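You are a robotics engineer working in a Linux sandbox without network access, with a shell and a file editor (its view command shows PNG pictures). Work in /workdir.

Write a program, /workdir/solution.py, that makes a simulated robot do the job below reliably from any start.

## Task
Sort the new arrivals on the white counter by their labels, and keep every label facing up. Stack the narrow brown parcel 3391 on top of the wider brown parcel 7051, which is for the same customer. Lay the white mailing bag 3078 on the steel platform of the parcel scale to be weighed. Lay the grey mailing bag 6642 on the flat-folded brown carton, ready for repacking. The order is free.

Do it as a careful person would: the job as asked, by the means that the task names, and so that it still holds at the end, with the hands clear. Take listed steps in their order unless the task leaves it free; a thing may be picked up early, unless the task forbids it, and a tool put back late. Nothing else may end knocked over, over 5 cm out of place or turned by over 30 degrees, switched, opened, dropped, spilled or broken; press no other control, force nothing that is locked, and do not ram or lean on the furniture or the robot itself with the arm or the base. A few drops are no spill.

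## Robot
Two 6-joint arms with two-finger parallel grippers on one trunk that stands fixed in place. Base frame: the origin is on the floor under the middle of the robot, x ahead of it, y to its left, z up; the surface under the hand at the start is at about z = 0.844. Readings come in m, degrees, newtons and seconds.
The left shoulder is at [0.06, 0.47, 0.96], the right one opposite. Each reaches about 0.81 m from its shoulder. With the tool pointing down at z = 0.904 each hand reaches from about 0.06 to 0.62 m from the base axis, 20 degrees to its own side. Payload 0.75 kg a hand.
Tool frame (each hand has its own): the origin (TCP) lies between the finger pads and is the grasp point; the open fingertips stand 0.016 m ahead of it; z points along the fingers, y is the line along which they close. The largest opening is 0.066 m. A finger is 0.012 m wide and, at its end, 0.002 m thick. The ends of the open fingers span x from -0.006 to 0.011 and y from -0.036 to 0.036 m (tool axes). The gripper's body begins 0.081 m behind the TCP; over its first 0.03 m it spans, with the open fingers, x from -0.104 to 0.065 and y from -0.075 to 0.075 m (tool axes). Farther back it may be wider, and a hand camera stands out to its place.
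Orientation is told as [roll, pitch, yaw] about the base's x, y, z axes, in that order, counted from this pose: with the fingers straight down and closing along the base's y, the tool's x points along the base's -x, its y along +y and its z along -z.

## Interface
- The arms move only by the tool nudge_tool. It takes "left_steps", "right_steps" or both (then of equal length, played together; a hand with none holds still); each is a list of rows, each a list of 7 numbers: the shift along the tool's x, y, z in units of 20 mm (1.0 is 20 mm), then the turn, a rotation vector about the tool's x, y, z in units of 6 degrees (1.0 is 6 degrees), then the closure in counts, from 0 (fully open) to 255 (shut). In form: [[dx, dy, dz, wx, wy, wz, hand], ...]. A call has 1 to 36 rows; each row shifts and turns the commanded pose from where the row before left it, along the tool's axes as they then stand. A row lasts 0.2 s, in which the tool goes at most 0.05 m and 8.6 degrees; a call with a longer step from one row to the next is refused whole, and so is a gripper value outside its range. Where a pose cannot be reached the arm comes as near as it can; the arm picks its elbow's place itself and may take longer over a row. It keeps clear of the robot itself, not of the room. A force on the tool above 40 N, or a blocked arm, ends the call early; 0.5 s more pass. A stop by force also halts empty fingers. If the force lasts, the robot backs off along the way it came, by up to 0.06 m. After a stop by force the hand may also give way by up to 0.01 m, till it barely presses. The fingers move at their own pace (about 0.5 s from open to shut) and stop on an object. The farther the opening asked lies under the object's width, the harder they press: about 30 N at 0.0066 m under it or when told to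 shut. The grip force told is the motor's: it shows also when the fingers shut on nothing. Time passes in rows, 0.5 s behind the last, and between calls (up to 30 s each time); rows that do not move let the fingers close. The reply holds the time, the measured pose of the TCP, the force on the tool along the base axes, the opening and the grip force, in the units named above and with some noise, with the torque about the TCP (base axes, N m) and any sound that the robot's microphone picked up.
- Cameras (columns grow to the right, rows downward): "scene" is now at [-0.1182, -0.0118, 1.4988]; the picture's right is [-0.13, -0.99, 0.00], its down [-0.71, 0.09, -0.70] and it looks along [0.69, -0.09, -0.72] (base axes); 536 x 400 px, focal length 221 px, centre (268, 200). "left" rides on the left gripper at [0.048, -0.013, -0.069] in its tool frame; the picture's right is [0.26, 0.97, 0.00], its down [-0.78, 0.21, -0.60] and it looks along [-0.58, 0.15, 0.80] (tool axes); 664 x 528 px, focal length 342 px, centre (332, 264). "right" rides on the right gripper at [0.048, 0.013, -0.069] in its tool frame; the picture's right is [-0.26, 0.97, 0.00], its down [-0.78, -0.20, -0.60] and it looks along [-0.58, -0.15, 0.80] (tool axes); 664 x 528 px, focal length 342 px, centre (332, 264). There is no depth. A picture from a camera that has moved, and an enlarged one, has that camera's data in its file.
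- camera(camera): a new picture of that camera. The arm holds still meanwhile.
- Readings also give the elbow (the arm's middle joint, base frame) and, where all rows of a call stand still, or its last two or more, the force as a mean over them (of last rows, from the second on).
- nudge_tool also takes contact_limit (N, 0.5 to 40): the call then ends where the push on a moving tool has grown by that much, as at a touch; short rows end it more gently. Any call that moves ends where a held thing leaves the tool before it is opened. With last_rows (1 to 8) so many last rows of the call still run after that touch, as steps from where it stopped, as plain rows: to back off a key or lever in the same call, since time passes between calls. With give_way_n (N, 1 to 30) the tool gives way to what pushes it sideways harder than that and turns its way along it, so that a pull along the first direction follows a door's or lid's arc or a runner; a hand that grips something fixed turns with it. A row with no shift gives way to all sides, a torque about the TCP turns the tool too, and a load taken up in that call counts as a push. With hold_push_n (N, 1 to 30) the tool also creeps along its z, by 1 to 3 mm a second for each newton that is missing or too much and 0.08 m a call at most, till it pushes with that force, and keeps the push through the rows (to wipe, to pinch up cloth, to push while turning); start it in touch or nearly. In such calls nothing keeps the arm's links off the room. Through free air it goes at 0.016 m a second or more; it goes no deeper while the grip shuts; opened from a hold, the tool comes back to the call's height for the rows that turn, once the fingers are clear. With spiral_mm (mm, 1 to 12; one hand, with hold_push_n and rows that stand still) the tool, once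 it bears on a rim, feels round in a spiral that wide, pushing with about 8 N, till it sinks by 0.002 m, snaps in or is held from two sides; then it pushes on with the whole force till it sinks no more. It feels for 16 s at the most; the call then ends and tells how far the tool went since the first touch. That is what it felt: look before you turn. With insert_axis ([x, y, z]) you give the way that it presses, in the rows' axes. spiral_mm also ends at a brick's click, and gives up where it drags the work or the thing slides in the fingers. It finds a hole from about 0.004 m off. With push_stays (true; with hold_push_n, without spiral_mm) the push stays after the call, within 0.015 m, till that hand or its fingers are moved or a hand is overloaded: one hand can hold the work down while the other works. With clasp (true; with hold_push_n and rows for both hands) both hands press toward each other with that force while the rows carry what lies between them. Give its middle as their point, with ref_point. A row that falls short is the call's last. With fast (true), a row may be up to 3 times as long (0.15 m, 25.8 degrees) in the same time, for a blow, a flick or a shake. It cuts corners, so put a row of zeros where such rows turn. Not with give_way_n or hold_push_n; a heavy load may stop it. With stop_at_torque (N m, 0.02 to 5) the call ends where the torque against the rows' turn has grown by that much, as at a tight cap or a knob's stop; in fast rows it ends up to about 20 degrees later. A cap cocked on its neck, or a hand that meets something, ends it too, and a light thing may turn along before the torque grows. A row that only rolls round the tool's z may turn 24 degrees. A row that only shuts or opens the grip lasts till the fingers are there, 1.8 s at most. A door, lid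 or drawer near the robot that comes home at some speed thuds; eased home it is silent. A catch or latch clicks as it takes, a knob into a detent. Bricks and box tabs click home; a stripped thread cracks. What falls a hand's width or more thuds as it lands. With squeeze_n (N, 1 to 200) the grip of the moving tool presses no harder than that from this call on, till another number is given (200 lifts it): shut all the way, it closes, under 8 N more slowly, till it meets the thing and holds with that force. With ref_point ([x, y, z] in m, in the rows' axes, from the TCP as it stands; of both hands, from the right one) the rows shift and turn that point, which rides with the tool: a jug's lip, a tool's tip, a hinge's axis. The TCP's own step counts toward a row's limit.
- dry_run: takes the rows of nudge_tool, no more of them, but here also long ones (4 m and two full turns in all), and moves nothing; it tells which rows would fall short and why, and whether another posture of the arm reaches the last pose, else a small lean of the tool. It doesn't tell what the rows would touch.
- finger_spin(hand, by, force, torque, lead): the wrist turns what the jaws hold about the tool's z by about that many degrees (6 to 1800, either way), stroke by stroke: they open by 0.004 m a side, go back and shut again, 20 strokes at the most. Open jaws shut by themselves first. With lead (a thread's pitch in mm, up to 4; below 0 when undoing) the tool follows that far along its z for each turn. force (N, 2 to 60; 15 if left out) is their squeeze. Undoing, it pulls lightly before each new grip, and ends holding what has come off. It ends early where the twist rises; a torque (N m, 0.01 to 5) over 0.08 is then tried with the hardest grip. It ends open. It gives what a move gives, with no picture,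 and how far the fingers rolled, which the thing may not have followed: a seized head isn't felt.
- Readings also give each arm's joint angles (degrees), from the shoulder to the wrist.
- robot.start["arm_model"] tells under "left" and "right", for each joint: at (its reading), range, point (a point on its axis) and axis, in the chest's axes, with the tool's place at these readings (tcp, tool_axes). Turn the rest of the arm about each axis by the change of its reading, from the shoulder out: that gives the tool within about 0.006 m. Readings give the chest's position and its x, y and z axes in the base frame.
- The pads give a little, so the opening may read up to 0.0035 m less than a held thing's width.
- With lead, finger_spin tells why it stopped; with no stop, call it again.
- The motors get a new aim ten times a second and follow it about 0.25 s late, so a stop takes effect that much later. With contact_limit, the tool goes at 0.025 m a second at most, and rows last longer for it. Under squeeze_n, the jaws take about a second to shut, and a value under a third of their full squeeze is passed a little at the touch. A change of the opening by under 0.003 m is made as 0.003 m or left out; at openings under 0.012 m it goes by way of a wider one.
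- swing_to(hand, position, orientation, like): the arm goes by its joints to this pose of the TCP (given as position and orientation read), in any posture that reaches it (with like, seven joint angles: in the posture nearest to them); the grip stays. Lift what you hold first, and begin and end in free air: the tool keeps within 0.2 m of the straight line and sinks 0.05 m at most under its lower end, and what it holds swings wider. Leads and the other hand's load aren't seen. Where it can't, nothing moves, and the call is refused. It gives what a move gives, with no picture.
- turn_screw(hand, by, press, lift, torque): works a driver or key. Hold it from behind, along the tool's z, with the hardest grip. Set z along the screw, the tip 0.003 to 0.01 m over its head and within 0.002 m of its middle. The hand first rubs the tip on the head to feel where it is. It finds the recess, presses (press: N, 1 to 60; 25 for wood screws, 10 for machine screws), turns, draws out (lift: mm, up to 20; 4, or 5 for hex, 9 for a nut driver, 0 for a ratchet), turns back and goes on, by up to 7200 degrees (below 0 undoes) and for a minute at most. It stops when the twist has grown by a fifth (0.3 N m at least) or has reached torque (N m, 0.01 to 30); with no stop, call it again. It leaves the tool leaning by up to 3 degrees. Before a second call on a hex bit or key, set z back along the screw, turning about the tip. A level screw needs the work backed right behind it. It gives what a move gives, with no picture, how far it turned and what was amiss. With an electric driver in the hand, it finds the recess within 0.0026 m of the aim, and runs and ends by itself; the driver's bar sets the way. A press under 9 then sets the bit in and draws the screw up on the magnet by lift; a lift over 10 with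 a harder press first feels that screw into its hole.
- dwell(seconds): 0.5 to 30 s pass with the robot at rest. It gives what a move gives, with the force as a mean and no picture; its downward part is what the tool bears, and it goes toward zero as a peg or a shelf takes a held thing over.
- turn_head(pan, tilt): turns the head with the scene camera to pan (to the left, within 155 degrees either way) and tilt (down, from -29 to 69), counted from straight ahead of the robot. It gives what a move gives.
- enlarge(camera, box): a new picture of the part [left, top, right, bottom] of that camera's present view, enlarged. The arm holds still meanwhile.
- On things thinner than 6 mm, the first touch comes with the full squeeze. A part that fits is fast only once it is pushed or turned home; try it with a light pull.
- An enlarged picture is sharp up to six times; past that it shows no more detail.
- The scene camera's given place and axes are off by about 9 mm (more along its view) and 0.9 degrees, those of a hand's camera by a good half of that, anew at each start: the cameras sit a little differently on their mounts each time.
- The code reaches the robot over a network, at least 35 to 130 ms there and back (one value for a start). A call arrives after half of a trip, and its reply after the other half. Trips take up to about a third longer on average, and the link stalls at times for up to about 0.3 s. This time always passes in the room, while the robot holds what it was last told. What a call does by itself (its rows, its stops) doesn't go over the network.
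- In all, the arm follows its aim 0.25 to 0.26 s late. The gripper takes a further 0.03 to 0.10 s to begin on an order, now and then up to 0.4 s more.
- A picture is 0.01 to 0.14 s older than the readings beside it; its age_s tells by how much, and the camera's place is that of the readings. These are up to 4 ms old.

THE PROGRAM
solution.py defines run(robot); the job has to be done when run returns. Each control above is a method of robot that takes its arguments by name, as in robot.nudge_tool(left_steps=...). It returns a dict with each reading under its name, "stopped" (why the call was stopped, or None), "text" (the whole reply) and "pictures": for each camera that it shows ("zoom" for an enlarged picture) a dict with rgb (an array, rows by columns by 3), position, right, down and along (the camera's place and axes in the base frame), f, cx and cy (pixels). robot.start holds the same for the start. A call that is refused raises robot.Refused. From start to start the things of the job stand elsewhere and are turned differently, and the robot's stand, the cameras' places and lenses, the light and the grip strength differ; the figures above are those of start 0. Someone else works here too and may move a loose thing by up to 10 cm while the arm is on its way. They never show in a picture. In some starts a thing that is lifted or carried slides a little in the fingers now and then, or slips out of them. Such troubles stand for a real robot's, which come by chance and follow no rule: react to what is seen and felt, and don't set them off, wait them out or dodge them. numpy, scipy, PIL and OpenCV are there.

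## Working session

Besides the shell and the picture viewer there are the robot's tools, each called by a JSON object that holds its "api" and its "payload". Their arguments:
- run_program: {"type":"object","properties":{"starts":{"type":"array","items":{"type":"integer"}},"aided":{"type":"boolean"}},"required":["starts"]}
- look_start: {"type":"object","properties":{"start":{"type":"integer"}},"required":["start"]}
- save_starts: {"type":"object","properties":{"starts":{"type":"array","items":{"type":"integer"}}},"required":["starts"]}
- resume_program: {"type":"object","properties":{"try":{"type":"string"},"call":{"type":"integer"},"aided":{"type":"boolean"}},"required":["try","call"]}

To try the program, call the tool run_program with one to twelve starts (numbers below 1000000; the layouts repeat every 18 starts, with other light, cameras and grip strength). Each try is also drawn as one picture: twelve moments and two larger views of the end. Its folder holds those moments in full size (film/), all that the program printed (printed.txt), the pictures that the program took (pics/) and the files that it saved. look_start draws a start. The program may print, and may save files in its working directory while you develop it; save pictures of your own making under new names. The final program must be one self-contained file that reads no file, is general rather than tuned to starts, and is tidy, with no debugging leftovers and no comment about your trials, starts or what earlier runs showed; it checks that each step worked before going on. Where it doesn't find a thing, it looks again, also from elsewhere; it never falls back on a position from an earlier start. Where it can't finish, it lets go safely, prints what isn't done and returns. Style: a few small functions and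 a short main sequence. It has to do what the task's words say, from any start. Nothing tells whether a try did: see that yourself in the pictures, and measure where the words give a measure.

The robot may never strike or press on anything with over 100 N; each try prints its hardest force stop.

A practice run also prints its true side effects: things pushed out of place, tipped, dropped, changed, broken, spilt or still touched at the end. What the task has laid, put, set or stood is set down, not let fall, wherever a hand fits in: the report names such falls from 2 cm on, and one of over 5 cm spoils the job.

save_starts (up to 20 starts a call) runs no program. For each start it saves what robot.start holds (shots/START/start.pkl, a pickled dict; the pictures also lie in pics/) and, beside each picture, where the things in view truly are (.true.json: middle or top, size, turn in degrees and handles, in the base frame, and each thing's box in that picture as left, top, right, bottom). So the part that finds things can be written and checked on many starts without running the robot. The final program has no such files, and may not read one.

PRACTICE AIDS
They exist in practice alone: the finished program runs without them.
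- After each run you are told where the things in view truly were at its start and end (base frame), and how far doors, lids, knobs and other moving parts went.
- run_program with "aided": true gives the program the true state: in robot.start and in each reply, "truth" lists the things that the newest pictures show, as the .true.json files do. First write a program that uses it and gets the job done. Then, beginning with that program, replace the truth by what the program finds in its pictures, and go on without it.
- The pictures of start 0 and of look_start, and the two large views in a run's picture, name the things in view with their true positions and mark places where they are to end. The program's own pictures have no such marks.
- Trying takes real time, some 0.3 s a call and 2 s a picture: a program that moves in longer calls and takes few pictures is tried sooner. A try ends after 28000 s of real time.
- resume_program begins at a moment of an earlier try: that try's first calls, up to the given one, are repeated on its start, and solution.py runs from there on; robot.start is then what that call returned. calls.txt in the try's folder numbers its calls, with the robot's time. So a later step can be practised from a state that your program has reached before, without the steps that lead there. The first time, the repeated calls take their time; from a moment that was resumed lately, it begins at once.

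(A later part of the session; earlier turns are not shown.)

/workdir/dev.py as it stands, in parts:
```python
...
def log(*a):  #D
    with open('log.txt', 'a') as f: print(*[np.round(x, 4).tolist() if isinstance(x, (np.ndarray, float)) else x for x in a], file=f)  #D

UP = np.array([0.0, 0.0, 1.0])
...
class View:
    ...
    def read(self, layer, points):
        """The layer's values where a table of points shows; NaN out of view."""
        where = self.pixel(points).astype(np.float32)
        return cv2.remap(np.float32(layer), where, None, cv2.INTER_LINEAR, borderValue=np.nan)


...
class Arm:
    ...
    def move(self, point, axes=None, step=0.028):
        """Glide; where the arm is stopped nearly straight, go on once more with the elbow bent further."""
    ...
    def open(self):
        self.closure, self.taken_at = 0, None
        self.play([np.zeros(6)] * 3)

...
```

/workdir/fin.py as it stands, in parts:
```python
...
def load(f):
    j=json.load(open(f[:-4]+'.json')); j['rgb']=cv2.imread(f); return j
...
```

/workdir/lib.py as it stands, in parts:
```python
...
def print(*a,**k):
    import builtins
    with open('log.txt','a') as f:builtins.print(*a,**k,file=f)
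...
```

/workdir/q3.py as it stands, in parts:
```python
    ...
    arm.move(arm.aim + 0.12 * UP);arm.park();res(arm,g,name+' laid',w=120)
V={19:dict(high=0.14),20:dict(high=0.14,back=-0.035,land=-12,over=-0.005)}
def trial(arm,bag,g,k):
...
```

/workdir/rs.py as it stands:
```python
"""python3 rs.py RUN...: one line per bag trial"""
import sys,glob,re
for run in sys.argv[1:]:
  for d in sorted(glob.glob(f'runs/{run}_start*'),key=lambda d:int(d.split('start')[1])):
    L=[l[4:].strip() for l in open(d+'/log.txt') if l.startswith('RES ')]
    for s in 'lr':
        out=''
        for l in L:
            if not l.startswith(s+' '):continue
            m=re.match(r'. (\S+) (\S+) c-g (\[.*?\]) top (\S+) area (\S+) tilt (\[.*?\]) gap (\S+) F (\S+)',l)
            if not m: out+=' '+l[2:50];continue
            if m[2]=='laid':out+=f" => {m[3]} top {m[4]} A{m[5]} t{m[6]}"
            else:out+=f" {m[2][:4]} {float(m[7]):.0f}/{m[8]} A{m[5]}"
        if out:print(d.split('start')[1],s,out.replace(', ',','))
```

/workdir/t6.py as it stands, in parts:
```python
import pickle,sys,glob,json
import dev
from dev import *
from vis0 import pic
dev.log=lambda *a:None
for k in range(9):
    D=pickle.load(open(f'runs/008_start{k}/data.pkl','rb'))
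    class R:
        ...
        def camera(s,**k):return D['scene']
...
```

```bash
cd /workdir && for r in 026 027 028 029 030 031; do python3 rs.py $r | cut -c1-150; done | head -150
```

```text
1 l  shut 5/21 A66 rais 5/19 A71 carr 5/19 A47 land 4/21 A56 down 2/18 A62 => [14,0,19] top 64 A69 t[5,-4]
1 r  shut 3/21 A61 rais 3/20 A61 carr 3/22 A35 land 3/21 A43 down 3/19 A44 => [3,1,51] top 142 A46 t[-43,-12]
7 l  shut 5/20 A56 rais 4/21 A59 carr 4/18 A39 land 4/19 A48 down 4/19 A51 => [-37,7,30] top 75 A53 t[-15,10]
7 r  shut 3/21 A68 rais 2/20 A69 carr 2/20 A32 land 3/20 A47 down 3/21 A55 => [-3,1,30] top 76 A63 t[-16,3]
9 l  shut 13/16 A75 rais 10/15 A68 carr 10/15 A42 land 11/18 A58 down 11/17 A59 => [22,11,22] top 49 A65 t[-10,-6]
9 r  shut 27/16 A78 rais 24/14 A74 carr 12/14 A53 land 2/16 A58 down 1/17 A46 => [-18,-13,27] top 78 A55 t[-19,-9]
12 l  shut 2/20 A79 rais 3/22 A74 FAIL stopped in row 1 (left hand): the held thin
12 r  shut 4/21 A64 rais 4/21 A66 carr 3/20 A40 land 3/20 A45 down 1/14 A45 => [-108,-184,213] top 308 A12 t[-29,56]
13 l  shut 13/18 A71 rais 11/20 A66 carr 2/17 A37 land 2/20 A54 down 2/21 A53 => [-23,9,25] top 65 A55 t[-16,-5]
13 r  shut 23/18 A81 rais 13/10 A75 carr 12/21 A42 land 11/20 A52 down 12/22 A49 => [-7,-12,26] top 79 A54 t[-1,9]
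16 l  shut 14/16 A66 rais 13/15 A65 carr 12/16 A44 land 11/15 A59 down 10/17 A61 => [-6,-5,19] top 61 A70 t[-12,-5]
16 r  shut 1/27 A90 rais 1/27 A85 carr 1/16 A44 land 0/27 A55 down 0/21 A54 => [-28,-7,25] top 61 A63 t[4,5]
1009 l  shut 13/22 A61 carr 12/22 A52 down 12/21 A57 => [3,1,26] top 64 A69 t[-9,5]
1009 r  shut 26/21 A71 carr 14/22 A41 down 13/19 A47 => [8,-20,31] top 75 A54 t[-17,-5]
1012 l  shut 13/17 A71 carr 2/18 A51 down 2/20 A48 => [14,1,34] top 76 A62 t[-25,1]
1012 r  shut 3/21 A76 carr 3/21 A74 down 3/21 A74 => [-3,13,20] top 49 A81 t[-16,-2]
1017 l  shut 14/18 A75 carr 11/17 A41 down 11/18 A61 => [21,1,24] top 58 A71 t[-2,4]
1017 r  shut 27/16 A73 carr 12/15 A53 down 2/19 A47 => [18,-19,25] top 66 A55 t[-11,0]
2002 l  shut 16/6 A69 carr 7/9 A44 down 7/10 A62 => [13,9,20] top 46 A71 t[-7,-2]
2002 r  shut 20/5 A61 carr 7/9 A55 down 7/7 A55 => [1,8,30] top 63 A70 t[3,-12]
2007 l  shut 21/4 A80 FAIL stopped in row 5 (left hand): the held thin
2007 r  shut 30/6 A85 FAIL stopped in row 6 (right hand): the held thi
2017 l  shut 19/5 A75 carr 14/6 A49 down 10/6 A62 => [5,4,21] top 52 A75 t[-5,4]
2017 r  shut 34/5 A79 FAIL stopped in row 3 (right hand): the held thi
3007 l  shut 16/6 A67 carr 14/6 A55 down 2/11 A60 => [1,-4,29] top 61 A65 t[-10,-2]
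3007 r  shut 32/7 A73 FAIL stopped in row 7 (right hand): the held thi
3010 l  shut 15/8 A75 carr 13/8 A60 FAIL stopped in row 5 (left hand): the held thin
3010 r  shut 36/4 A77 FAIL stopped in row 14 (right hand): the held th
3015 l  shut 17/7 A67 carr 14/8 A53 down 14/7 A61 => [6,7,21] top 58 A69 t[-13,1]
3015 r  shut 20/6 A92 FAIL stopped in row 5 (right hand): the held thi
4000 l  shut 25/5 A82 carr 16/6 A49 down 14/6 A52 => [13,18,31] top 70 A58 t[-11,5]
4000 r  shut 21/5 A80 carr 14/5 A0 down 14/5 A54 => [-46,-10,36] top 82 A64 t[10,10]
4005 l  shut 24/6 A79 carr 14/6 A50 down 14/8 A59 => [-2,15,25] top 59 A75 t[-8,3]
4005 r  shut 62/6 A92 FAIL stopped in row 5 (right hand): the held thi
4015 l  shut 46/2 A92 FAIL stopped in row 5 (left hand): the held thin
4015 r  shut 30/6 A75 FAIL stopped in row 9 (right hand): the held thi
5006 l  shut 0/26 A96 carr 0/26 A98 down 0/26 A98 => [235,-40,-34] top -17 A98 t[-1,0]
5006 r  shut 0/11 A99 carr 0/11 A99 down 0/11 A99 => [257,37,5] top 19 A99 t[-3,0]
5010 l  shut 1/32 A74 carr 0/32 A38 down 0/31 A44 => [41,13,36] top 100 A53 t[-12,-18]
5010 r  shut 2/20 A66 carr 2/19 A46 down 1/18 A49 => [21,10,41] top 123 A49 t[-33,3]
5017 l  shut 3/16 A71 carr 3/15 A48 down 1/26 A59 => [0,-11,25] top 56 A66 t[-4,-3]
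5017 r  shut 0/16 A98 FAIL stopped in row 5 (right hand): the held thi
6000 l  shut 13/20 A66 carr 7/16 A43 down 1/20 A55 => [9,5,22] top 57 A62 t[-4,0]
6000 r  shut 6/9 A91 FAIL stopped in row 7 (right hand): the held thi
6007 l  shut 13/19 A73 carr 11/17 A41 down 2/19 A59 => [1,6,25] top 61 A65 t[-11,-6]
6007 r  shut 1/33 A90 carr 1/33 A35 down 1/34 A46 => [-14,-18,25] top 66 A54 t[-1,7]
6014 l  shut 11/19 A75 carr 2/20 A41 down 1/20 A56 => [27,15,24] top 58 A66 t[-10,-2]
6014 r  shut 2/6 A82 carr 2/6 A39 down 2/6 A60 => [18,-29,30] top 78 A60 t[-2,20]
7004 l  shut 3/16 A77 carr 3/16 A56 down 3/16 A72 => [17,-2,25] top 52 A81 t[-4,1]
7004 r  shut 14/16 A69 carr 3/15 A41 down 2/15 A51 => [39,-30,29] top 80 A52 t[-10,2]
7008 l  shut 0/17 A95 carr 0/17 A97 down 0/18 A97 => [231,-40,-33] top -19 A97 t[-3,-1]
7008 r  shut 1/31 A83 carr 0/30 A28 FAIL stopped in row 3 (right hand): the held thi
7015 l  shut 0/0 A95 FAIL stopped in row 3 (left hand): the held thin
7015 r  shut 16/17 A67 carr 14/16 A45 down 12/17 A58 => [9,-4,26] top 66 A61 t[-3,-2]
8005 l  shut 3/25 A66 carr 3/25 A37 down 2/25 A59 => [3,-1,23] top 63 A63 t[-4,-4]
8005 r  shut 1/25 A64 carr 0/25 A33 FAIL stopped in row 2 (right hand): the held thi
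8012 l  shut 0/7 A98 carr 0/8 A98 down 0/7 A98 => [223,-29,-34] top -17 A98 t[-1,-1]
8012 r  shut 0/17 A99 carr 0/17 A99 down 0/18 A99 => [226,35,5] top 19 A99 t[-1,1]
8016 l  shut 0/19 A98 carr 0/19 A99 down 0/19 A99 => [220,-27,-34] top -21 A99 t[-3,0]
8016 r  shut 0/19 A99 carr 0/20 A99 down 0/20 A99 => [243,125,5] top 19 A99 t[-2,0]
9002 l  shut 13/18 A67 FAIL stopped in row 10 (left hand): the held thi
9002 r  shut 24/17 A75 carr 13/18 A32 down 12/20 A45 => [-4,-21,37] top 91 A47 t[-11,24]
9006 l  shut 13/18 A79 carr 9/18 A51 down 9/20 A59 => [5,9,28] top 65 A64 t[-9,4]
9006 r  shut 27/18 A71 carr 2/20 A20 down 2/18 A47 => [12,-25,42] top 91 A55 t[-22,2]
9013 l  shut 13/19 A76 carr 12/18 A54 down 12/20 A71 => [1,-8,16] top 37 A90 t[-4,5]
9013 r  shut 26/18 A78 carr 13/18 A41 down 13/19 A47 => [7,-12,28] top 68 A49 t[-10,-1]
10003 l  shut 12/18 A72 carr 10/20 A32 down 10/19 A43 => [14,16,29] top 70 A53 t[5,1]
10003 r  shut 26/19 A75 carr 2/20 A25 down 2/19 A34 => [2,-18,33] top 75 A42 t[-13,15]
10010 l  shut 13/17 A72 carr 4/7 A42 down 3/6 A54 => [0,11,31] top 71 A58 t[-22,-4]
10010 r  shut 4/2 A87 carr 1/21 A34 down 0/20 A44 => [-24,-13,31] top 66 A50 t[-5,-4]
10014 l  shut 10/18 A67 carr 8/15 A42 down 9/17 A51 => [-3,13,28] top 67 A55 t[-16,-4]
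10014 r  shut 26/21 A77 carr 14/13 A54 down 2/22 A57 => [25,-4,28] top 72 A65 t[-6,-10]
11000 l  shut 15/18 A76 carr 2/18 A28 down 2/19 A34 => [17,22,37] top 80 A46 t[-29,-6]
11000 r  shut 27/17 A70 FAIL stopped in row 12 (right hand): the held th
11004 l  shut 15/18 A79 carr 12/20 A49 down 10/21 A62 => [20,19,28] top 60 A66 t[-8,6]
11004 r  shut 28/17 A71 carr 14/19 A39 down 13/18 A47 => [11,-22,31] top 73 A52 t[-13,-5]
11011 l  shut 14/18 A75 carr 11/19 A35 down 11/19 A42 => [9,17,29] top 68 A54 t[-7,-5]
11011 r  shut 27/18 A80 carr 2/20 A34 down 2/19 A48 => [26,-35,32] top 88 A48 t[-15,-2]
12001 l  shut 11/32 A82 carr 8/24 A56 down 9/26 A65 => [1,6,25] top 61 A70 t[-9,8]
12001 r  shut 24/31 A74 carr 11/23 A43 down 11/23 A52 => [9,2,29] top 72 A52 t[-3,-9]
12008 l  shut 11/21 A79 carr 4/5 A43 down 3/4 A62 => [7,3,23] top 62 A66 t[0,3]
12008 r  shut 24/21 A70 carr 12/22 A28 down 12/21 A45 => [-7,-15,33] top 107 A45 t[2,11]
12012 l  shut 13/20 A75 carr 9/20 A43 down 7/17 A55 => [12,15,27] top 60 A60 t[-3,0]
12012 r  shut 26/22 A72 carr 3/23 A41 down 2/23 A44 => [7,-15,31] top 72 A47 t[-27,9]
13009 l  shut 13/19 A77 half 12/14 A62 down 11/18 A65 => [-8,-3,18] top 45 A80 t[-7,-1]
13009 r  shut 17/15 A69 half 13/16 A56 down 13/15 A57 => [-4,5,26] top 70 A65 t[-8,-13]
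13015 l  shut 13/18 A68 half 13/19 A63 down 13/19 A60 => [-8,5,24] top 76 A71 t[-24,3]
13015 r  shut 21/18 A79 half 12/20 A71 down 12/20 A67 => [-6,-6,25] top 63 A74 t[-14,4]
14005 l  shut 14/19 A70 half 13/18 A57 down 13/17 A69 => [-19,-3,23] top 87 A71 t[-16,-9]
14005 r  shut 22/16 A80 half 2/19 A62 down 2/19 A64 => [-2,16,24] top 60 A72 t[-8,-9]
14017 l  shut 14/18 A80 half 10/18 A65 down 6/18 A71 => [-14,14,23] top 68 A74 t[-17,2]
14017 r  shut 22/16 A77 half 14/17 A72 down 12/16 A73 => [-17,4,30] top 65 A77 t[-16,-10]
15007 l  shut 14/16 A80 half 12/22 A65 FAIL stopped in row 5 (left hand): the held thin
15007 r  shut 17/17 A70 half 13/19 A65 down 4/19 A69 => [-15,5,23] top 56 A79 t[-16,-3]
15013 l  shut 14/17 A67 half 12/23 A60 down 11/23 A70 => [-11,3,21] top 72 A75 t[-20,6]
15013 r  shut 22/17 A80 half 12/21 A64 down 11/20 A72 => [-18,8,22] top 59 A75 t[-8,-1]
16003 l  shut 14/19 A69 half 12/17 A51 down 9/18 A63 => [-8,23,25] top 85 A65 t[-21,-4]
16003 r  shut 27/19 A72 FAIL stopped in row 9 (right hand): the held thi
16015 l  shut 14/18 A67 half 9/21 A34 down 2/19 A38 => [15,31,39] top 92 A46 t[-27,-19]
16015 r  shut 28/17 A72 FAIL stopped in row 10 (right hand): the held th
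17009 l  shut 13/15 A88 half 11/23 A62 down 1/23 A60 => [6,13,23] top 76 A70 t[-15,5]
17009 r  shut 15/17 A76 half 14/16 A77 down 14/15 A76 => [3,3,21] top 59 A85 t[-18,-2]
17012 l  shut 14/19 A66 half 13/18 A58 down 10/20 A43 => [11,0,27] top 99 A54 t[-28,-9]
17012 r  shut 14/18 A73 half 13/18 A56 down 12/20 A39 => [11,-1,32] top 110 A43 t[-27,-6]
17013 l  shut 14/18 A69 half 13/19 A57 down 13/19 A57 => [-3,22,24] top 73 A63 t[-21,-1]
17013 r  shut 5/13 A68 half 1/20 A53 down 1/33 A31 => [7,25,35] top 104 A41 t[-39,-27]
17014 l  shut 12/17 A79 half 10/19 A69 down 10/17 A72 => [-14,9,21] top 57 A82 t[-12,0]
17014 r  shut 9/18 A81 half 3/19 A81 down 3/20 A79 => [5,-9,27] top 61 A82 t[-8,2]
17015 l  shut 15/16 A74 half 13/21 A63 down 13/20 A64 => [-10,3,20] top 67 A72 t[-19,-3]
17015 r  shut 15/21 A75 half 12/24 A60 down 12/24 A53 => [-3,11,23] top 61 A62 t[-12,-9]
17016 l  shut 12/19 A56 half 10/19 A54 down 10/19 A45 => [21,8,30] top 77 A56 t[-20,-3]
17016 r  shut 22/18 A65 half 2/18 A50 down 2/20 A37 => [31,8,35] top 103 A48 t[-36,-3]
18002 l  shut 20/11 A68 half 20/14 A62 down 20/13 A42 => [18,11,26] top 70 A55 t[-24,4]
18002 r  shut 17/12 A69 half 15/11 A63 down 14/12 A61 => [10,4,24] top 68 A74 t[-23,-5]
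18003 l  shut 15/12 A76 half 14/12 A70 down 14/13 A76 => [-8,7,19] top 63 A82 t[-19,4]
18003 r  shut 12/12 A68 half 1/24 A62 down 1/33 A44 => [21,29,28] top 93 A52 t[-32,-16]
18004 l  shut 13/12 A79 half 11/11 A53 down 10/12 A51 => [9,9,31] top 90 A52 t[-34,2]
18004 r  shut 10/12 A80 half 3/11 A77 down 3/12 A76 => [-5,6,25] top 61 A81 t[2,8]
18005 l  shut 15/12 A81 half 13/13 A69 down 13/12 A75 => [-5,7,16] top 44 A80 t[-8,-5]
18005 r  shut 20/12 A80 half 15/13 A63 down 12/15 A40 => [13,11,31] top 71 A61 t[-19,-6]
18006 l  shut 21/11 A59 half 13/12 A48 down 11/13 A47 => [-10,2,26] top 79 A57 t[-17,-12]
18006 r  shut 23/12 A76 half 3/13 A43 down 3/13 A27 => [20,24,39] top 112 A39 t[-42,-22]
18017 l  shut 21/13 A78 half 12/14 A50 down 12/14 A45 => [4,12,28] top 87 A55 t[-20,8]
18017 r  shut 18/12 A76 half 14/14 A73 down 14/13 A68 => [6,10,23] top 72 A82 t[-20,0]
```

```bash
cd /workdir && ls shots | tr '\n' ' '; ls shots/0 shots/0/pics; cat > lb.py <<'E'
import sys,glob,json,re,ast,numpy as np
def truth(k):
    out=[]
    for f in glob.glob(f'shots/{k%18}/pics/*scene*.true.json')+glob.glob(f'shots/{k%18}/*scene*.true.json'):
        j=json.load(open(f)); out=j if isinstance(j,list) else j.get('things',j)
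    return out
for r in sys.argv[1:]:
  for d in sorted(glob.glob(f'runs/{r}_start*'),key=lambda d:int(d.split('start')[1])):
    k=int(d.split('start')[1]);T=truth(k)
    bags=sorted([o for o in T if o['name']=='mailing bag'],key=lambda o:-o['centre'][1])
    s=f'{k:5d}'
    L=open(d+'/log.txt').read().splitlines()
    for name,o in zip(('white','grey'),bags):
        c=np.array(o['corners']);e=max((c[1]-c[0]+c[2]-c[3],c[2]-c[1]+c[3]-c[0]),key=np.linalg.norm)
        yaw=np.degrees(np.arctan2(e[1],e[0]))
        ls=[l for l in L if l.startswith('THING '+name) and '[' in l][:2]
        for l in ls:
            p=np.array(ast.literal_eval(l[l.index('['):l.index(']')+1]));y=float(l.split()[-1])
            s+=f' | {name} {np.round((p-o["centre"])[:2]*1000).astype(int)} yaw {(y-yaw+90)%180-90:.0f}'
        s+=f' ({(yaw)%180:.0f})'
    print(s)
E
python3 lb.py 023 025
```

```text
0 1 10 11 12 13 14 15 16 17 2 3 4 5 6 7 8 9 shots/0:
pics
start.pkl

shots/0/pics:
000_left.json
000_left.png
000_left.true.json
000_right.json
000_right.png
000_right.true.json
000_scene.json
000_scene.png
000_scene.true.json
    1 | white [-5 -2] yaw 4 | white [ 0 -2] yaw 0 (86) | grey [-1  2] yaw -2 | grey [5 1] yaw -2 (92)
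    3 | white [-6 -3] yaw 4 | white [-6 -7] yaw 4 (86) | grey [-2 -3] yaw 0 | grey [-2 -7] yaw 1 (92)
    7 | white [ -4 -20] yaw 4 | white [-7  5] yaw 4 (86) | grey [16 -8] yaw 1 | grey [12 17] yaw 1 (92)
    9 | white [-6 -8] yaw 4 | white [ 2 -7] yaw 4 (86) | grey [-11  -9] yaw -0 | grey [-3 -7] yaw -0 (92)
   15 | white [-21   2] yaw 4 | white [-13  -1] yaw 4 (86) | grey [-24   2] yaw -2 | grey [-16  -2] yaw -2 (92)
   17 | white [12  0] yaw 4 | white [-1 -6] yaw 4 (86) | grey [17  5] yaw -2 | grey [ 5 -1] yaw 0 (92)
    4 | white [21 21] yaw 4 | white [ 7 10] yaw 4 (86) | grey [28 16] yaw -0 | grey [14  6] yaw -2 (92)
    5 | white [ 1 -7] yaw 4 | white [18 -1] yaw -3 (86) | grey [-10 -11] yaw -2 | grey [ 9 -5] yaw -2 (92)
    6 | white [ 28 -11] yaw 1 | white [23  1] yaw 4 (86) | grey [ 27 -14] yaw -2 | grey [22 -1] yaw -2 (92)
    8 | white [-14 -16] yaw 4 | white [-5 -4] yaw 4 (86) | grey [  0 -13] yaw 1 | grey [ 9 -1] yaw 1 (92)
   10 | white [0 1] yaw 4 | white [-8  2] yaw 4 (86) | grey [16  6] yaw -1 | grey [9 5] yaw 1 (91)
   11 | white [-30   7] yaw 4 | white [-30   6] yaw 4 (86) | grey [-9 10] yaw 2 | grey [-10  11] yaw 2 (92)
   12 | white [20 -5] yaw 4 | white [ 4 -9] yaw 4 (86) | grey [24 -5] yaw -0 | grey [ 8 -9] yaw -0 (92)
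   13 | white [-14 -11] yaw 1 | white [-1 10] yaw 4 (86) | grey [-16 -14] yaw -0 | grey [-4  6] yaw -2 (92)
   14 | white [-14   7] yaw 4 | white [2 0] yaw 4 (86) | grey [-9  7] yaw 0 | grey [7 1] yaw -0 (92)
   16 | white [2 7] yaw 0 | white [18  8] yaw 4 (86) | grey [1 1] yaw -2 | grey [17  3] yaw -2 (92)
```

```bash
cd /workdir && cat q2.py; for d in runs/030_start13009 runs/031_start17009 runs/029_start9002 runs/028_start5006; do echo == $d; grep -n -A3 '^V=' $d/solution.py | head -8; done
```

```text
def carry(arm,bag,g,name,dx=-0.036,outset=0.05,sweepx=0.03,rel=0.05,deep=0.012,sq=20,sweepy=0.8,depth=None,extra=0,push=0):
    outward = bearing(bag.point - SHOULDERS[arm.side])
    inward = direction(outward + wrapped(bag.yaw - outward, 180))
    across = np.cross(UP,inward);across*=np.sign(across[0])
    p=bag.point - outset * inward + dx*across
    axes = pinching_axes(arm.side, p, bearing(inward))
    point = p - FINGERTIP[0, 2] * axes[:, 2] * [1, 1, 0]
    arm.move(point + 0.12 * UP, axes);arm.move(point + 0.05 * UP, step=0.015)
    arm.move(np.array([*point[:2], COUNTER + 0.025]), step=0.01)
    arm.touch_down(COUNTER - 0.01, deep)
    if depth is not None: arm.move(np.array([*arm.aim[:2],arm.point[2]+depth]),step=0.01)
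    if extra: arm.move(arm.aim-extra*UP,step=0.01)
    if push: arm.play([np.zeros(6)] * 5,hold_push_n=push)
    b0=np.array([*bag.point[:2],COUNTER])
    arm.closure, arm.taken_at = 255, (arm.point, arm.aim_axes)
    arm.play([np.zeros(6)] * 3, squeeze_n=sq,**({'hold_push_n':push} if push else {}))
    if push: arm.aim=arm.point-0.008*UP
    res(arm,b0,name+' shut')
    pinch, axes, sweep = arm.aim, arm.aim_axes, sweepy * outset * inward+sweepx*across
    arm.move(pinch + 0.055 * UP + 0.2 * sweep, step=0.012)
    arm.move(np.array([*(pinch + sweep)[:2], g[2] + 0.21]), turned(0, -25, 0) @ axes, 0.015)
    goal = g + (pinch - bag.point) * [1, 1, 0] + 0.008 * inward
    arm.move(goal + 0.185 * UP + sweep, axes, 0.02);res(arm,g,name+' carried',g+0.1*UP,130)
    for height in (0.13, 0.1, 0.07, rel):
        arm.move(goal + height * UP + (height / 0.13) ** 2 * sweep, step=0.012)
    res(arm,g,name+' down',w=120)
    arm.open()
    arm.move(arm.aim + 0.12 * UP);arm.park();res(arm,g,name+' laid',w=120)
V={9:dict(dx=-0.044),10:dict(dx=-0.04,extra=0.006),11:dict(dx=-0.04,extra=0.006,outset=0.065),12:dict(dx=-0.04,sq=200)}
def trial(arm,bag,g,k):
    v=int(os.getcwd().split('start')[1])//1000
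    carry(arm,bag,g,'V%d'%v,**V[v])
== runs/030_start13009
761:V={13:dict(),14:dict(high=0.09,tilt=20),15:dict(high=0.15,tilt=20),16:dict(high=0.09,tilt=45,outset=0.015)}
762-def trial(arm,bag,g,k):
763-    v=int(os.getcwd().split('start')[1])//1000
764-    carry(arm,bag,g,'V%d'%v,**V[v])
== runs/031_start17009
761:V={17:dict(high=0.07),18:dict(high=0.07,sq=14)}
762-def trial(arm,bag,g,k):
763-    v=int(os.getcwd().split('start')[1])//1000
764-    carry(arm,bag,g,'V%d'%v,**V[v])
== runs/029_start9002
765:V={9:dict(dx=-0.044),10:dict(dx=-0.04,extra=0.006),11:dict(dx=-0.04,extra=0.006,outset=0.065),12:dict(dx=-0.04,sq=200)}
766-def trial(arm,bag,g,k):
767-    v=int(os.getcwd().split('start')[1])//1000
768-    carry(arm,bag,g,'V%d'%v,**V[v])
== runs/028_start5006
762:V={1:dict(),5:dict(dx=-0.022,sweepx=0.02),6:dict(depth=0.002),7:dict(dx=-0.025,outset=0.07,sweepx=0.02),8:dict(dx=-0.022,sweepx=0.02,depth=0.002)}
763-def trial(arm,bag,g,k):
764-    v=int(os.getcwd().split('start')[1])//1000
765-    carry(arm,bag,g,'V%d'%v,**V[v])
```

```bash
cd /workdir && ls runs/025_start4/pics | head -80 | tr '\n' ' '; python3 - <<'E'
import json
j=json.load(open('shots/0/pics/000_scene.true.json'))
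for o in (j if isinstance(j,list) else j.get('things',j)): print(o)
E
```

```text
000_left.json 000_left.png 000_right.json 000_right.png 000_scene.json 000_scene.png 005_scene.json 005_scene.png 006_zoom.json 006_zoom.png 007_zoom.json 007_zoom.png 008_zoom.json 008_zoom.png 009_zoom.json 009_zoom.png 010_zoom.json 010_zoom.png 011_zoom.json 011_zoom.png 014_right.json 014_right.png 017_right.json 017_right.png 020_right.json 020_right.png 024_right.json 024_right.png 025_zoom.json 025_zoom.png 048_zoom.json 048_zoom.png 063_scene.json 063_scene.png 064_zoom.json 064_zoom.png 065_zoom.json 065_zoom.png 066_zoom.json 066_zoom.png 067_zoom.json 067_zoom.png 068_zoom.json 068_zoom.png 069_zoom.json 069_zoom.png 073_zoom.json 073_zoom.png 085_zoom.json 085_zoom.png 102_scene.json 102_scene.png 103_zoom.json 103_zoom.png 104_zoom.json 104_zoom.png 105_zoom.json 105_zoom.png 106_zoom.json 106_zoom.png 107_zoom.json 107_zoom.png 108_zoom.json 108_zoom.png 112_zoom.json 112_zoom.png 124_zoom.json 124_zoom.png 142_scene.json 142_scene.png 143_zoom.json 143_zoom.png 144_zoom.json 144_zoom.png 145_zoom.json 145_zoom.png 146_zoom.json 146_zoom.png 147_zoom.json 147_zoom.png {'name': 'parcel', 'centre': [0.368, -0.059, 0.881], 'size': [0.061, 0.164, 0.074], 'yaw': 175.0, 'tilt': 0, 'foot_top_z': [0.844, 0.919], 'box': [241, 212, 289, 239]}
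{'name': 'parcel', 'centre': [0.557, -0.042, 0.891], 'size': [0.139, 0.199, 0.094], 'yaw': -128.0, 'tilt': 0, 'foot_top_z': [0.844, 0.939], 'box': [227, 163, 283, 213]}
{'name': 'mailing bag', 'centre': [0.624, 0.198, 0.854], 'corners': [[0.71, 0.302, 0.859], [0.551, 0.312, 0.852], [0.537, 0.095, 0.852], [0.696, 0.085, 0.859]], 'top_z': 0.866, 'box': [171, 178, 226, 204]}
{'name': 'scale platform', 'top': [0.399, 0.23, 0.888], 'size': [0.224, 0.216], 'yaw': -90.0}
{'name': 'mailing bag', 'centre': [0.641, -0.33, 0.857], 'corners': [[0.729, -0.446, 0.851], [0.722, -0.209, 0.852], [0.554, -0.214, 0.871], [0.56, -0.449, 0.865]], 'top_z': 0.879, 'box': [289, 167, 349, 190]}
{'name': 'flat-folded carton', 'centre': [0.38, -0.37, 0.847], 'size': [0.36, 0.26, 0.006], 'yaw': -90.0, 'tilt': 0, 'foot_top_z': [0.844, 0.85], 'box': [293, 195, 409, 257]}
{'name': 'scale tare key', 'centre': [0.254, 0.15, 0.877], 'moves': 'slides', 'axis': [0.0, 0.0, -1.0], 'now': -0.0, 'shut_open': [0.0, 0.002], 'box': [198, 257, 208, 264]}
{'name': 'parcel scale', 'centre': [0.37, 0.23, 0.866], 'size': [0.24, 0.29, 0.044], 'yaw': -90.0, 'tilt': 0, 'foot_top_z': [0.844, 0.888], 'box': [136, 200, 220, 280]}
{'name': 'scale power switch', 'centre': [0.255, 0.315, 0.879], 'moves': 'turns', 'axis': [0.0, 1.0, 0.0], 'pivot': [0.254, 0.315, 0.877], 'now': 12.0, 'shut_open': [-12.0, 12.0], 'box': [144, 262, 152, 270]}
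```

```bash
cd /workdir && python3 - <<'E'
s=open('q3.py').read()
s=s.replace("arm.move(point + 0.12 * UP, axes);arm.move(point + 0.05 * UP, step=0.015)",
"""arm.move(point + 0.12 * UP, axes);hl(arm,bag);arm.move(point + 0.05 * UP, step=0.015);hl(arm,bag)""")
s=s.replace("V={19:dict(high=0.14),20:dict(high=0.14,back=-0.035,land=-12,over=-0.005)}",
"B=dict(high=0.14,back=-0.022,land=-12,over=-0.018)\nV={21:dict(B,dx=-0.031),22:dict(B,dx=-0.054),23:dict(B,dx=-0.068)}")
s='''import pickle
def hl(arm,bag):
    r=arm.robot.camera(camera=arm.side);p=r['pictures'][arm.side]
    arm.brightest=np.maximum(arm.brightest,p['rgb'].max(axis=2))
    arm.robot.n+=1
    pickle.dump(dict(pic=p,point=arm.point,axes=arm.axes,brightest=arm.brightest,bag=bag.point,yaw=bag.yaw,side=arm.side),open(f'hand_{arm.robot.n:02d}.pkl','wb'))
'''+s
open('q4.py','w').write(s)
E
cat dev.py hx.py q4.py > solution.py; python3 -c "import ast;ast.parse(open('/workdir/solution.py').read())"; python3 nums.py 21,22,23 0,1,2,3 2>&1 | head; cat nums.py
```

```text
[21006, 21007, 21008, 21009, 22014, 22015, 22016, 22017, 23004, 23005, 23006, 23007]
import sys
vs=eval(sys.argv[1]);ls=eval(sys.argv[2]);off=int(sys.argv[3]) if len(sys.argv)>3 else 0
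print([next(n for n in range(v*1000+off,v*1000+off+18) if n%18==l) for v in vs for l in ls])
```

{"api": "run_program", "payload": {"starts": [21006,21007,21008,21009,22014,22015,22016,22017,23004,23005,23006,23007], "aided": true}}

```text
start 21006: the program ran to its end; ended at 74 s after 47 calls; force stops 0; side effects: none; picture: runs/033_start21006/film.png
truly, at the start (base frame, m): parcel middle [0.368, -0.059, 0.881], turned 175.0 degrees; parcel middle [0.557, -0.042, 0.891], turned -128.0 degrees; mailing bag middle [0.624, 0.199, 0.854]; scale platform top [0.399, 0.23, 0.888], turned -90.0 degrees; mailing bag middle [0.641, -0.33, 0.857]; flat-folded carton middle [0.38, -0.37, 0.847], turned -90.0 degrees; scale tare key middle [0.254, 0.15, 0.877], slid to -0.0 (shut 0.0, open 0.002); parcel scale middle [0.37, 0.23, 0.866], turned -90.0 degrees; scale power switch middle [0.255, 0.315, 0.879], turned to 12.0 degrees (shut -12.0, open 12.0)
truly, at the end (base frame, m): parcel middle [0.368, -0.059, 0.881], turned 175.0 degrees; parcel middle [0.557, -0.042, 0.891], turned -128.0 degrees; mailing bag middle [0.41, 0.231, 0.909]; scale platform top [0.399, 0.23, 0.888], turned -90.0 degrees; mailing bag middle [0.39, -0.372, 0.878]; flat-folded carton middle [0.38, -0.37, 0.847], turned -90.0 degrees; scale power switch middle [0.255, 0.315, 0.879], turned to 12.0 degrees (shut -12.0, open 12.0); parcel scale middle [0.37, 0.23, 0.866], turned -90.0 degrees; scale tare key middle [0.254, 0.15, 0.877], slid to -0.0 (shut 0.0, open 0.002)
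truly, parts that move: scale tare key slides from 0 (shut) to 2 (open) mm: -0 at the start, -0 to -0 on the way, -0 at the end; scale power switch turns from -12 (shut) to 12 (open) degrees: 12 at the start, 12 to 12 on the way, 12 at the end

start 21007: the program ran to its end; ended at 75 s after 46 calls; force stops 0; side effects: none; picture: runs/033_start21007/film.png
truly, at the start (base frame, m): parcel middle [0.466, 0.11, 0.881], turned -46.0 degrees; parcel middle [0.679, 0.057, 0.891], turned -68.0 degrees; mailing bag middle [0.624, 0.298, 0.854]; scale platform top [0.399, 0.33, 0.888], turned -90.0 degrees; mailing bag middle [0.638, -0.232, 0.855]; flat-folded carton middle [0.396, -0.331, 0.847], turned -77.0 degrees; scale tare key middle [0.254, 0.25, 0.877], slid to -0.0 (shut 0.0, open 0.002); parcel scale middle [0.37, 0.33, 0.866], turned -90.0 degrees; scale power switch middle [0.255, 0.415, 0.879], turned to 12.0 degrees (shut -12.0, open 12.0)
truly, at the end (base frame, m): parcel middle [0.466, 0.11, 0.881], turned -46.0 degrees; parcel middle [0.679, 0.057, 0.891], turned -68.0 degrees; mailing bag middle [0.407, 0.329, 0.911]; mailing bag middle [0.382, -0.337, 0.876]; flat-folded carton middle [0.396, -0.331, 0.847], turned -77.0 degrees; scale power switch middle [0.255, 0.415, 0.879], turned to 12.0 degrees (shut -12.0, open 12.0); parcel scale middle [0.37, 0.33, 0.866], turned -90.0 degrees; scale tare key middle [0.254, 0.25, 0.877], slid to -0.0 (shut 0.0, open 0.002)
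truly, parts that move: scale tare key slides from 0 (shut) to 2 (open) mm: -0 at the start, -0 to -0 on the way, -0 at the end; scale power switch turns from -12 (shut) to 12 (open) degrees: 12 at the start, 12 to 12 on the way, 12 at the end

start 21008: the program ran to its end; ended at 71 s after 44 calls; force stops 0; side effects: none; picture: runs/033_start21008/film.png
truly, at the start (base frame, m): parcel middle [0.309, -0.114, 0.881], turned 157.0 degrees; parcel middle [0.531, -0.09, 0.891], turned 164.0 degrees; mailing bag middle [0.624, 0.149, 0.854]; scale platform top [0.399, 0.18, 0.888], turned -90.0 degrees; mailing bag middle [0.638, -0.382, 0.855]; flat-folded carton middle [0.413, -0.419, 0.847], turned -85.0 degrees; scale tare key middle [0.254, 0.1, 0.877], slid to -0.0 (shut 0.0, open 0.002); parcel scale middle [0.37, 0.18, 0.866], turned -90.0 degrees; scale power switch middle [0.255, 0.265, 0.879], turned to 12.0 degrees (shut -12.0, open 12.0)
truly, at the end (base frame, m): parcel middle [0.309, -0.114, 0.881], turned 157.0 degrees; parcel middle [0.531, -0.09, 0.891], turned 164.0 degrees; mailing bag middle [0.393, 0.183, 0.909]; scale platform top [0.399, 0.18, 0.888], turned -90.0 degrees; mailing bag middle [0.659, -0.385, 0.856]; flat-folded carton middle [0.413, -0.419, 0.847], turned -85.0 degrees; scale power switch middle [0.255, 0.265, 0.879], turned to 12.0 degrees (shut -12.0, open 12.0); parcel scale middle [0.37, 0.18, 0.866], turned -90.0 degrees; scale tare key middle [0.254, 0.1, 0.877], slid to -0.0 (shut 0.0, open 0.002)
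truly, parts that move: scale tare key slides from 0 (shut) to 2 (open) mm: -0 at the start, -0 to -0 on the way, -0 at the end; scale power switch turns from -12 (shut) to 12 (open) degrees: 12 at the start, 12 to 12 on the way, 12 at the end

start 21009: the program ran to its end; ended at 70 s after 46 calls; force stops 0; side effects: none; picture: runs/033_start21009/film.png
truly, at the start (base frame, m): parcel middle [0.308, 0.119, 0.881], turned -46.0 degrees; parcel middle [0.656, 0.138, 0.891], turned 90.0 degrees; mailing bag middle [0.624, 0.349, 0.854]; scale platform top [0.399, 0.38, 0.888], turned -90.0 degrees; mailing bag middle [0.639, -0.183, 0.854]; flat-folded carton middle [0.421, -0.277, 0.847], turned 114.0 degrees; scale tare key middle [0.254, 0.3, 0.877], slid to -0.0 (shut 0.0, open 0.002); parcel scale middle [0.37, 0.38, 0.866], turned -90.0 degrees; scale power switch middle [0.255, 0.465, 0.879], turned to 12.0 degrees (shut -12.0, open 12.0)
truly, at the end (base frame, m): parcel middle [0.308, 0.119, 0.881], turned -46.0 degrees; parcel middle [0.656, 0.138, 0.891], turned 90.0 degrees; mailing bag middle [0.408, 0.39, 0.912]; scale platform top [0.399, 0.38, 0.888], turned -90.0 degrees; mailing bag middle [0.414, -0.279, 0.876]; flat-folded carton middle [0.421, -0.277, 0.847], turned 114.0 degrees; scale power switch middle [0.255, 0.465, 0.879], turned to 12.0 degrees (shut -12.0, open 12.0); parcel scale middle [0.37, 0.38, 0.866], turned -90.0 degrees; scale tare key middle [0.254, 0.3, 0.877], slid to -0.0 (shut 0.0, open 0.002)
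truly, parts that move: scale tare key slides from 0 (shut) to 2 (open) mm: -0 at the start, -0 to -0 on the way, -0 at the end; scale power switch turns from -12 (shut) to 12 (open) degrees: 12 at the start, 12 to 12 on the way, 12 at the end

start 22014: the program ran to its end; ended at 75 s after 48 calls; force stops 0; side effects: none; picture: runs/033_start22014/film.png
truly, at the start (base frame, m): parcel middle [0.368, -0.059, 0.881], turned 175.0 degrees; parcel middle [0.557, -0.042, 0.891], turned -128.0 degrees; mailing bag middle [0.624, 0.199, 0.854]; scale platform top [0.399, 0.23, 0.888], turned -90.0 degrees; mailing bag middle [0.641, -0.33, 0.857]; flat-folded carton middle [0.38, -0.37, 0.847], turned -90.0 degrees; scale tare key middle [0.254, 0.15, 0.877], slid to -0.0 (shut 0.0, open 0.002); parcel scale middle [0.37, 0.23, 0.866], turned -90.0 degrees; scale power switch middle [0.255, 0.315, 0.879], turned to 12.0 degrees (shut -12.0, open 12.0)
truly, at the end (base frame, m): parcel middle [0.368, -0.059, 0.881], turned 175.0 degrees; parcel middle [0.557, -0.042, 0.891], turned -128.0 degrees; mailing bag middle [0.388, 0.247, 0.905]; scale platform top [0.399, 0.23, 0.888], turned -90.0 degrees; mailing bag middle [0.378, -0.384, 0.879]; flat-folded carton middle [0.38, -0.37, 0.847], turned -90.0 degrees; scale power switch middle [0.255, 0.315, 0.879], turned to 12.0 degrees (shut -12.0, open 12.0); parcel scale middle [0.37, 0.23, 0.866], turned -90.0 degrees; scale tare key middle [0.254, 0.15, 0.877], slid to -0.0 (shut 0.0, open 0.002)
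truly, parts that move: scale tare key slides from 0 (shut) to 2 (open) mm: -0 at the start, -0 to -0 on the way, -0 at the end; scale power switch turns from -12 (shut) to 12 (open) degrees: 12 at the start, 12 to 12 on the way, 12 at the end

start 22015: the program ran to its end; ended at 72 s after 47 calls; force stops 0; side effects: none; picture: runs/033_start22015/film.png
truly, at the start (base frame, m): parcel middle [0.466, 0.11, 0.881], turned -46.0 degrees; parcel middle [0.679, 0.057, 0.891], turned -68.0 degrees; mailing bag middle [0.624, 0.299, 0.854]; scale platform top [0.399, 0.33, 0.888], turned -90.0 degrees; mailing bag middle [0.638, -0.232, 0.855]; flat-folded carton middle [0.396, -0.331, 0.847], turned -77.0 degrees; scale tare key middle [0.254, 0.25, 0.877], slid to -0.0 (shut 0.0, open 0.002); parcel scale middle [0.37, 0.33, 0.866], turned -90.0 degrees; scale power switch middle [0.255, 0.415, 0.879], turned to 12.0 degrees (shut -12.0, open 12.0)
truly, at the end (base frame, m): parcel middle [0.466, 0.11, 0.881], turned -46.0 degrees; parcel middle [0.679, 0.057, 0.891], turned -68.0 degrees; mailing bag middle [0.4, 0.33, 0.903]; scale platform top [0.399, 0.33, 0.888], turned -90.0 degrees; mailing bag middle [0.348, -0.32, 0.888]; flat-folded carton middle [0.396, -0.331, 0.847], turned -77.0 degrees; scale power switch middle [0.255, 0.415, 0.879], turned to 12.0 degrees (shut -12.0, open 12.0); parcel scale middle [0.37, 0.33, 0.866], turned -90.0 degrees; scale tare key middle [0.254, 0.25, 0.877], slid to -0.0 (shut 0.0, open 0.002)
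truly, parts that move: scale tare key slides from 0 (shut) to 2 (open) mm: -0 at the start, -0 to -0 on the way, -0 at the end; scale power switch turns from -12 (shut) to 12 (open) degrees: 12 at the start, 12 to 12 on the way, 12 at the end

start 22016: the program ran to its end; ended at 75 s after 48 calls; force stops 0; side effects: none; picture: runs/033_start22016/film.png
truly, at the start (base frame, m): parcel middle [0.309, -0.114, 0.881], turned 157.0 degrees; parcel middle [0.531, -0.09, 0.891], turned 164.0 degrees; mailing bag middle [0.624, 0.149, 0.854]; scale platform top [0.399, 0.18, 0.888], turned -90.0 degrees; mailing bag middle [0.638, -0.382, 0.855]; flat-folded carton middle [0.413, -0.419, 0.847], turned -85.0 degrees; scale tare key middle [0.254, 0.1, 0.877], slid to -0.0 (shut 0.0, open 0.002); parcel scale middle [0.37, 0.18, 0.866], turned -90.0 degrees; scale power switch middle [0.255, 0.265, 0.879], turned to 12.0 degrees (shut -12.0, open 12.0)
truly, at the end (base frame, m): parcel middle [0.309, -0.114, 0.881], turned 157.0 degrees; parcel middle [0.531, -0.09, 0.891], turned 164.0 degrees; mailing bag middle [0.344, 0.193, 0.925]; mailing bag middle [0.414, -0.43, 0.879]; flat-folded carton middle [0.413, -0.419, 0.847], turned -85.0 degrees; scale power switch middle [0.255, 0.265, 0.879], turned to 12.0 degrees (shut -12.0, open 12.0); parcel scale middle [0.37, 0.18, 0.866], turned -90.0 degrees; scale tare key middle [0.254, 0.1, 0.877], slid to -0.0 (shut 0.0, open 0.002)
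truly, parts that move: scale tare key slides from 0 (shut) to 2 (open) mm: -0 at the start, -0 to -0 on the way, -0 at the end; scale power switch turns from -12 (shut) to 12 (open) degrees: 12 at the start, 12 to 12 on the way, 12 at the end

start 22017: the program ran to its end; ended at 72 s after 48 calls; force stops 0; side effects: none; picture: runs/033_start22017/film.png
truly, at the start (base frame, m): parcel middle [0.308, 0.119, 0.881], turned -46.0 degrees; parcel middle [0.656, 0.138, 0.891], turned 90.0 degrees; mailing bag middle [0.624, 0.348, 0.854]; scale platform top [0.399, 0.38, 0.888], turned -90.0 degrees; mailing bag middle [0.639, -0.184, 0.854]; flat-folded carton middle [0.421, -0.277, 0.847], turned 114.0 degrees; scale tare key middle [0.254, 0.3, 0.877], slid to -0.0 (shut 0.0, open 0.002); parcel scale middle [0.37, 0.38, 0.866], turned -90.0 degrees; scale power switch middle [0.255, 0.465, 0.879], turned to 12.0 degrees (shut -12.0, open 12.0)
truly, at the end (base frame, m): parcel middle [0.308, 0.119, 0.881], turned -46.0 degrees; parcel middle [0.656, 0.138, 0.891], turned 90.0 degrees; mailing bag middle [0.39, 0.399, 0.906]; scale platform top [0.399, 0.38, 0.888], turned -90.0 degrees; mailing bag middle [0.419, -0.275, 0.867]; flat-folded carton middle [0.421, -0.277, 0.847], turned 114.0 degrees; scale power switch middle [0.255, 0.465, 0.879], turned to 12.0 degrees (shut -12.0, open 12.0); parcel scale middle [0.37, 0.38, 0.866], turned -90.0 degrees; scale tare key middle [0.254, 0.3, 0.877], slid to -0.0 (shut 0.0, open 0.002)
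truly, parts that move: scale tare key slides from 0 (shut) to 2 (open) mm: -0 at the start, -0 to -0 on the way, -0 at the end; scale power switch turns from -12 (shut) to 12 (open) degrees: 12 at the start, 12 to 12 on the way, 12 at the end

start 23004: the program ran to its end; ended at 76 s after 47 calls; force stops 0; side effects: none; picture: runs/033_start23004/film.png
truly, at the start (base frame, m): parcel middle [0.368, -0.059, 0.881], turned 175.0 degrees; parcel middle [0.557, -0.042, 0.891], turned -128.0 degrees; mailing bag middle [0.624, 0.198, 0.854]; scale platform top [0.399, 0.23, 0.888], turned -90.0 degrees; mailing bag middle [0.641, -0.33, 0.857]; flat-folded carton middle [0.38, -0.37, 0.847], turned -90.0 degrees; scale tare key middle [0.254, 0.15, 0.877], slid to -0.0 (shut 0.0, open 0.002); parcel scale middle [0.37, 0.23, 0.866], turned -90.0 degrees; scale power switch middle [0.255, 0.315, 0.879], turned to 12.0 degrees (shut -12.0, open 12.0)
truly, at the end (base frame, m): parcel middle [0.368, -0.059, 0.881], turned 175.0 degrees; parcel middle [0.557, -0.042, 0.891], turned -128.0 degrees; mailing bag middle [0.299, 0.244, 0.924]; scale platform top [0.399, 0.23, 0.888], turned -90.0 degrees; mailing bag middle [0.381, -0.361, 0.874]; flat-folded carton middle [0.38, -0.37, 0.847], turned -90.0 degrees; scale power switch middle [0.255, 0.315, 0.879], turned to 12.0 degrees (shut -12.0, open 12.0); parcel scale middle [0.37, 0.23, 0.866], turned -90.0 degrees; scale tare key middle [0.254, 0.15, 0.877], slid to -0.0 (shut 0.0, open 0.002)
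truly, parts that move: scale tare key slides from 0 (shut) to 2 (open) mm: -0 at the start, -0 to -0 on the way, -0 at the end; scale power switch turns from -12 (shut) to 12 (open) degrees: 12 at the start, 12 to 12 on the way, 12 at the end

start 23005: the program ran to its end; ended at 75 s after 50 calls; force stops 0; side effects: none; picture: runs/033_start23005/film.png
truly, at the start (base frame, m): parcel middle [0.466, 0.11, 0.881], turned -46.0 degrees; parcel middle [0.679, 0.057, 0.891], turned -68.0 degrees; mailing bag middle [0.624, 0.299, 0.854]; scale platform top [0.399, 0.33, 0.888], turned -90.0 degrees; mailing bag middle [0.638, -0.232, 0.855]; flat-folded carton middle [0.396, -0.331, 0.847], turned -77.0 degrees; scale tare key middle [0.254, 0.25, 0.877], slid to -0.0 (shut 0.0, open 0.002); parcel scale middle [0.37, 0.33, 0.866], turned -90.0 degrees; scale power switch middle [0.255, 0.415, 0.879], turned to 12.0 degrees (shut -12.0, open 12.0)
truly, at the end (base frame, m): parcel middle [0.466, 0.11, 0.881], turned -46.0 degrees; parcel middle [0.679, 0.057, 0.891], turned -68.0 degrees; mailing bag middle [0.348, 0.326, 0.911]; mailing bag middle [0.35, -0.334, 0.879]; flat-folded carton middle [0.396, -0.331, 0.847], turned -77.0 degrees; scale power switch middle [0.255, 0.415, 0.879], turned to 12.0 degrees (shut -12.0, open 12.0); parcel scale middle [0.37, 0.33, 0.866], turned -90.0 degrees; scale tare key middle [0.254, 0.25, 0.877], slid to -0.0 (shut 0.0, open 0.002)
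truly, parts that move: scale tare key slides from 0 (shut) to 2 (open) mm: -0 at the start, -0 to -0 on the way, -0 at the end; scale power switch turns from -12 (shut) to 12 (open) degrees: 12 at the start, 12 to 12 on the way, 12 at the end

start 23006: the program ran to its end; ended at 70 s after 44 calls; force stops 0; side effects: none; picture: runs/033_start23006/film.png
truly, at the start (base frame, m): parcel middle [0.309, -0.114, 0.881], turned 157.0 degrees; parcel middle [0.531, -0.09, 0.891], turned 164.0 degrees; mailing bag middle [0.624, 0.149, 0.854]; scale platform top [0.399, 0.18, 0.888], turned -90.0 degrees; mailing bag middle [0.638, -0.382, 0.855]; flat-folded carton middle [0.413, -0.419, 0.847], turned -85.0 degrees; scale tare key middle [0.254, 0.1, 0.877], slid to -0.0 (shut 0.0, open 0.002); parcel scale middle [0.37, 0.18, 0.866], turned -90.0 degrees; scale power switch middle [0.255, 0.265, 0.879], turned to 12.0 degrees (shut -12.0, open 12.0)
truly, at the end (base frame, m): parcel middle [0.309, -0.114, 0.881], turned 157.0 degrees; parcel middle [0.531, -0.09, 0.891], turned 164.0 degrees; mailing bag middle [0.345, 0.184, 0.914]; mailing bag middle [0.394, -0.412, 0.886]; flat-folded carton middle [0.437, -0.415, 0.847], turned -85.0 degrees; scale power switch middle [0.255, 0.265, 0.879], turned to 12.0 degrees (shut -12.0, open 12.0); parcel scale middle [0.37, 0.18, 0.866], turned -90.0 degrees; scale tare key middle [0.254, 0.1, 0.877], slid to -0.0 (shut 0.0, open 0.002)
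truly, parts that move: scale tare key slides from 0 (shut) to 2 (open) mm: -0 at the start, -0 to -0 on the way, -0 at the end; scale power switch turns from -12 (shut) to 12 (open) degrees: 12 at the start, 12 to 12 on the way, 12 at the end

start 23007: the program ran to its end; ended at 72 s after 46 calls; force stops 0; side effects: none; picture: runs/033_start23007/film.png
truly, at the start (base frame, m): parcel middle [0.308, 0.119, 0.881], turned -46.0 degrees; parcel middle [0.656, 0.138, 0.891], turned 90.0 degrees; mailing bag middle [0.624, 0.348, 0.854]; scale platform top [0.399, 0.38, 0.888], turned -90.0 degrees; mailing bag middle [0.639, -0.184, 0.854]; flat-folded carton middle [0.421, -0.277, 0.847], turned 114.0 degrees; scale tare key middle [0.254, 0.3, 0.877], slid to -0.0 (shut 0.0, open 0.002); parcel scale middle [0.37, 0.38, 0.866], turned -90.0 degrees; scale power switch middle [0.255, 0.465, 0.879], turned to 12.0 degrees (shut -12.0, open 12.0)
truly, at the end (base frame, m): parcel middle [0.308, 0.119, 0.881], turned -46.0 degrees; parcel middle [0.656, 0.138, 0.891], turned 90.0 degrees; mailing bag middle [0.388, 0.381, 0.915]; scale platform top [0.399, 0.38, 0.888], turned -90.0 degrees; mailing bag middle [0.385, -0.269, 0.876]; flat-folded carton middle [0.42, -0.277, 0.847], turned 114.0 degrees; scale power switch middle [0.255, 0.465, 0.879], turned to 12.0 degrees (shut -12.0, open 12.0); parcel scale middle [0.37, 0.38, 0.866], turned -90.0 degrees; scale tare key middle [0.254, 0.3, 0.877], slid to -0.0 (shut 0.0, open 0.002)
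truly, parts that move: scale tare key slides from 0 (shut) to 2 (open) mm: -0 at the start, -0 to -0 on the way, -0 at the end; scale power switch turns from -12 (shut) to 12 (open) degrees: 12 at the start, 12 to 12 on the way, 12 at the end
```

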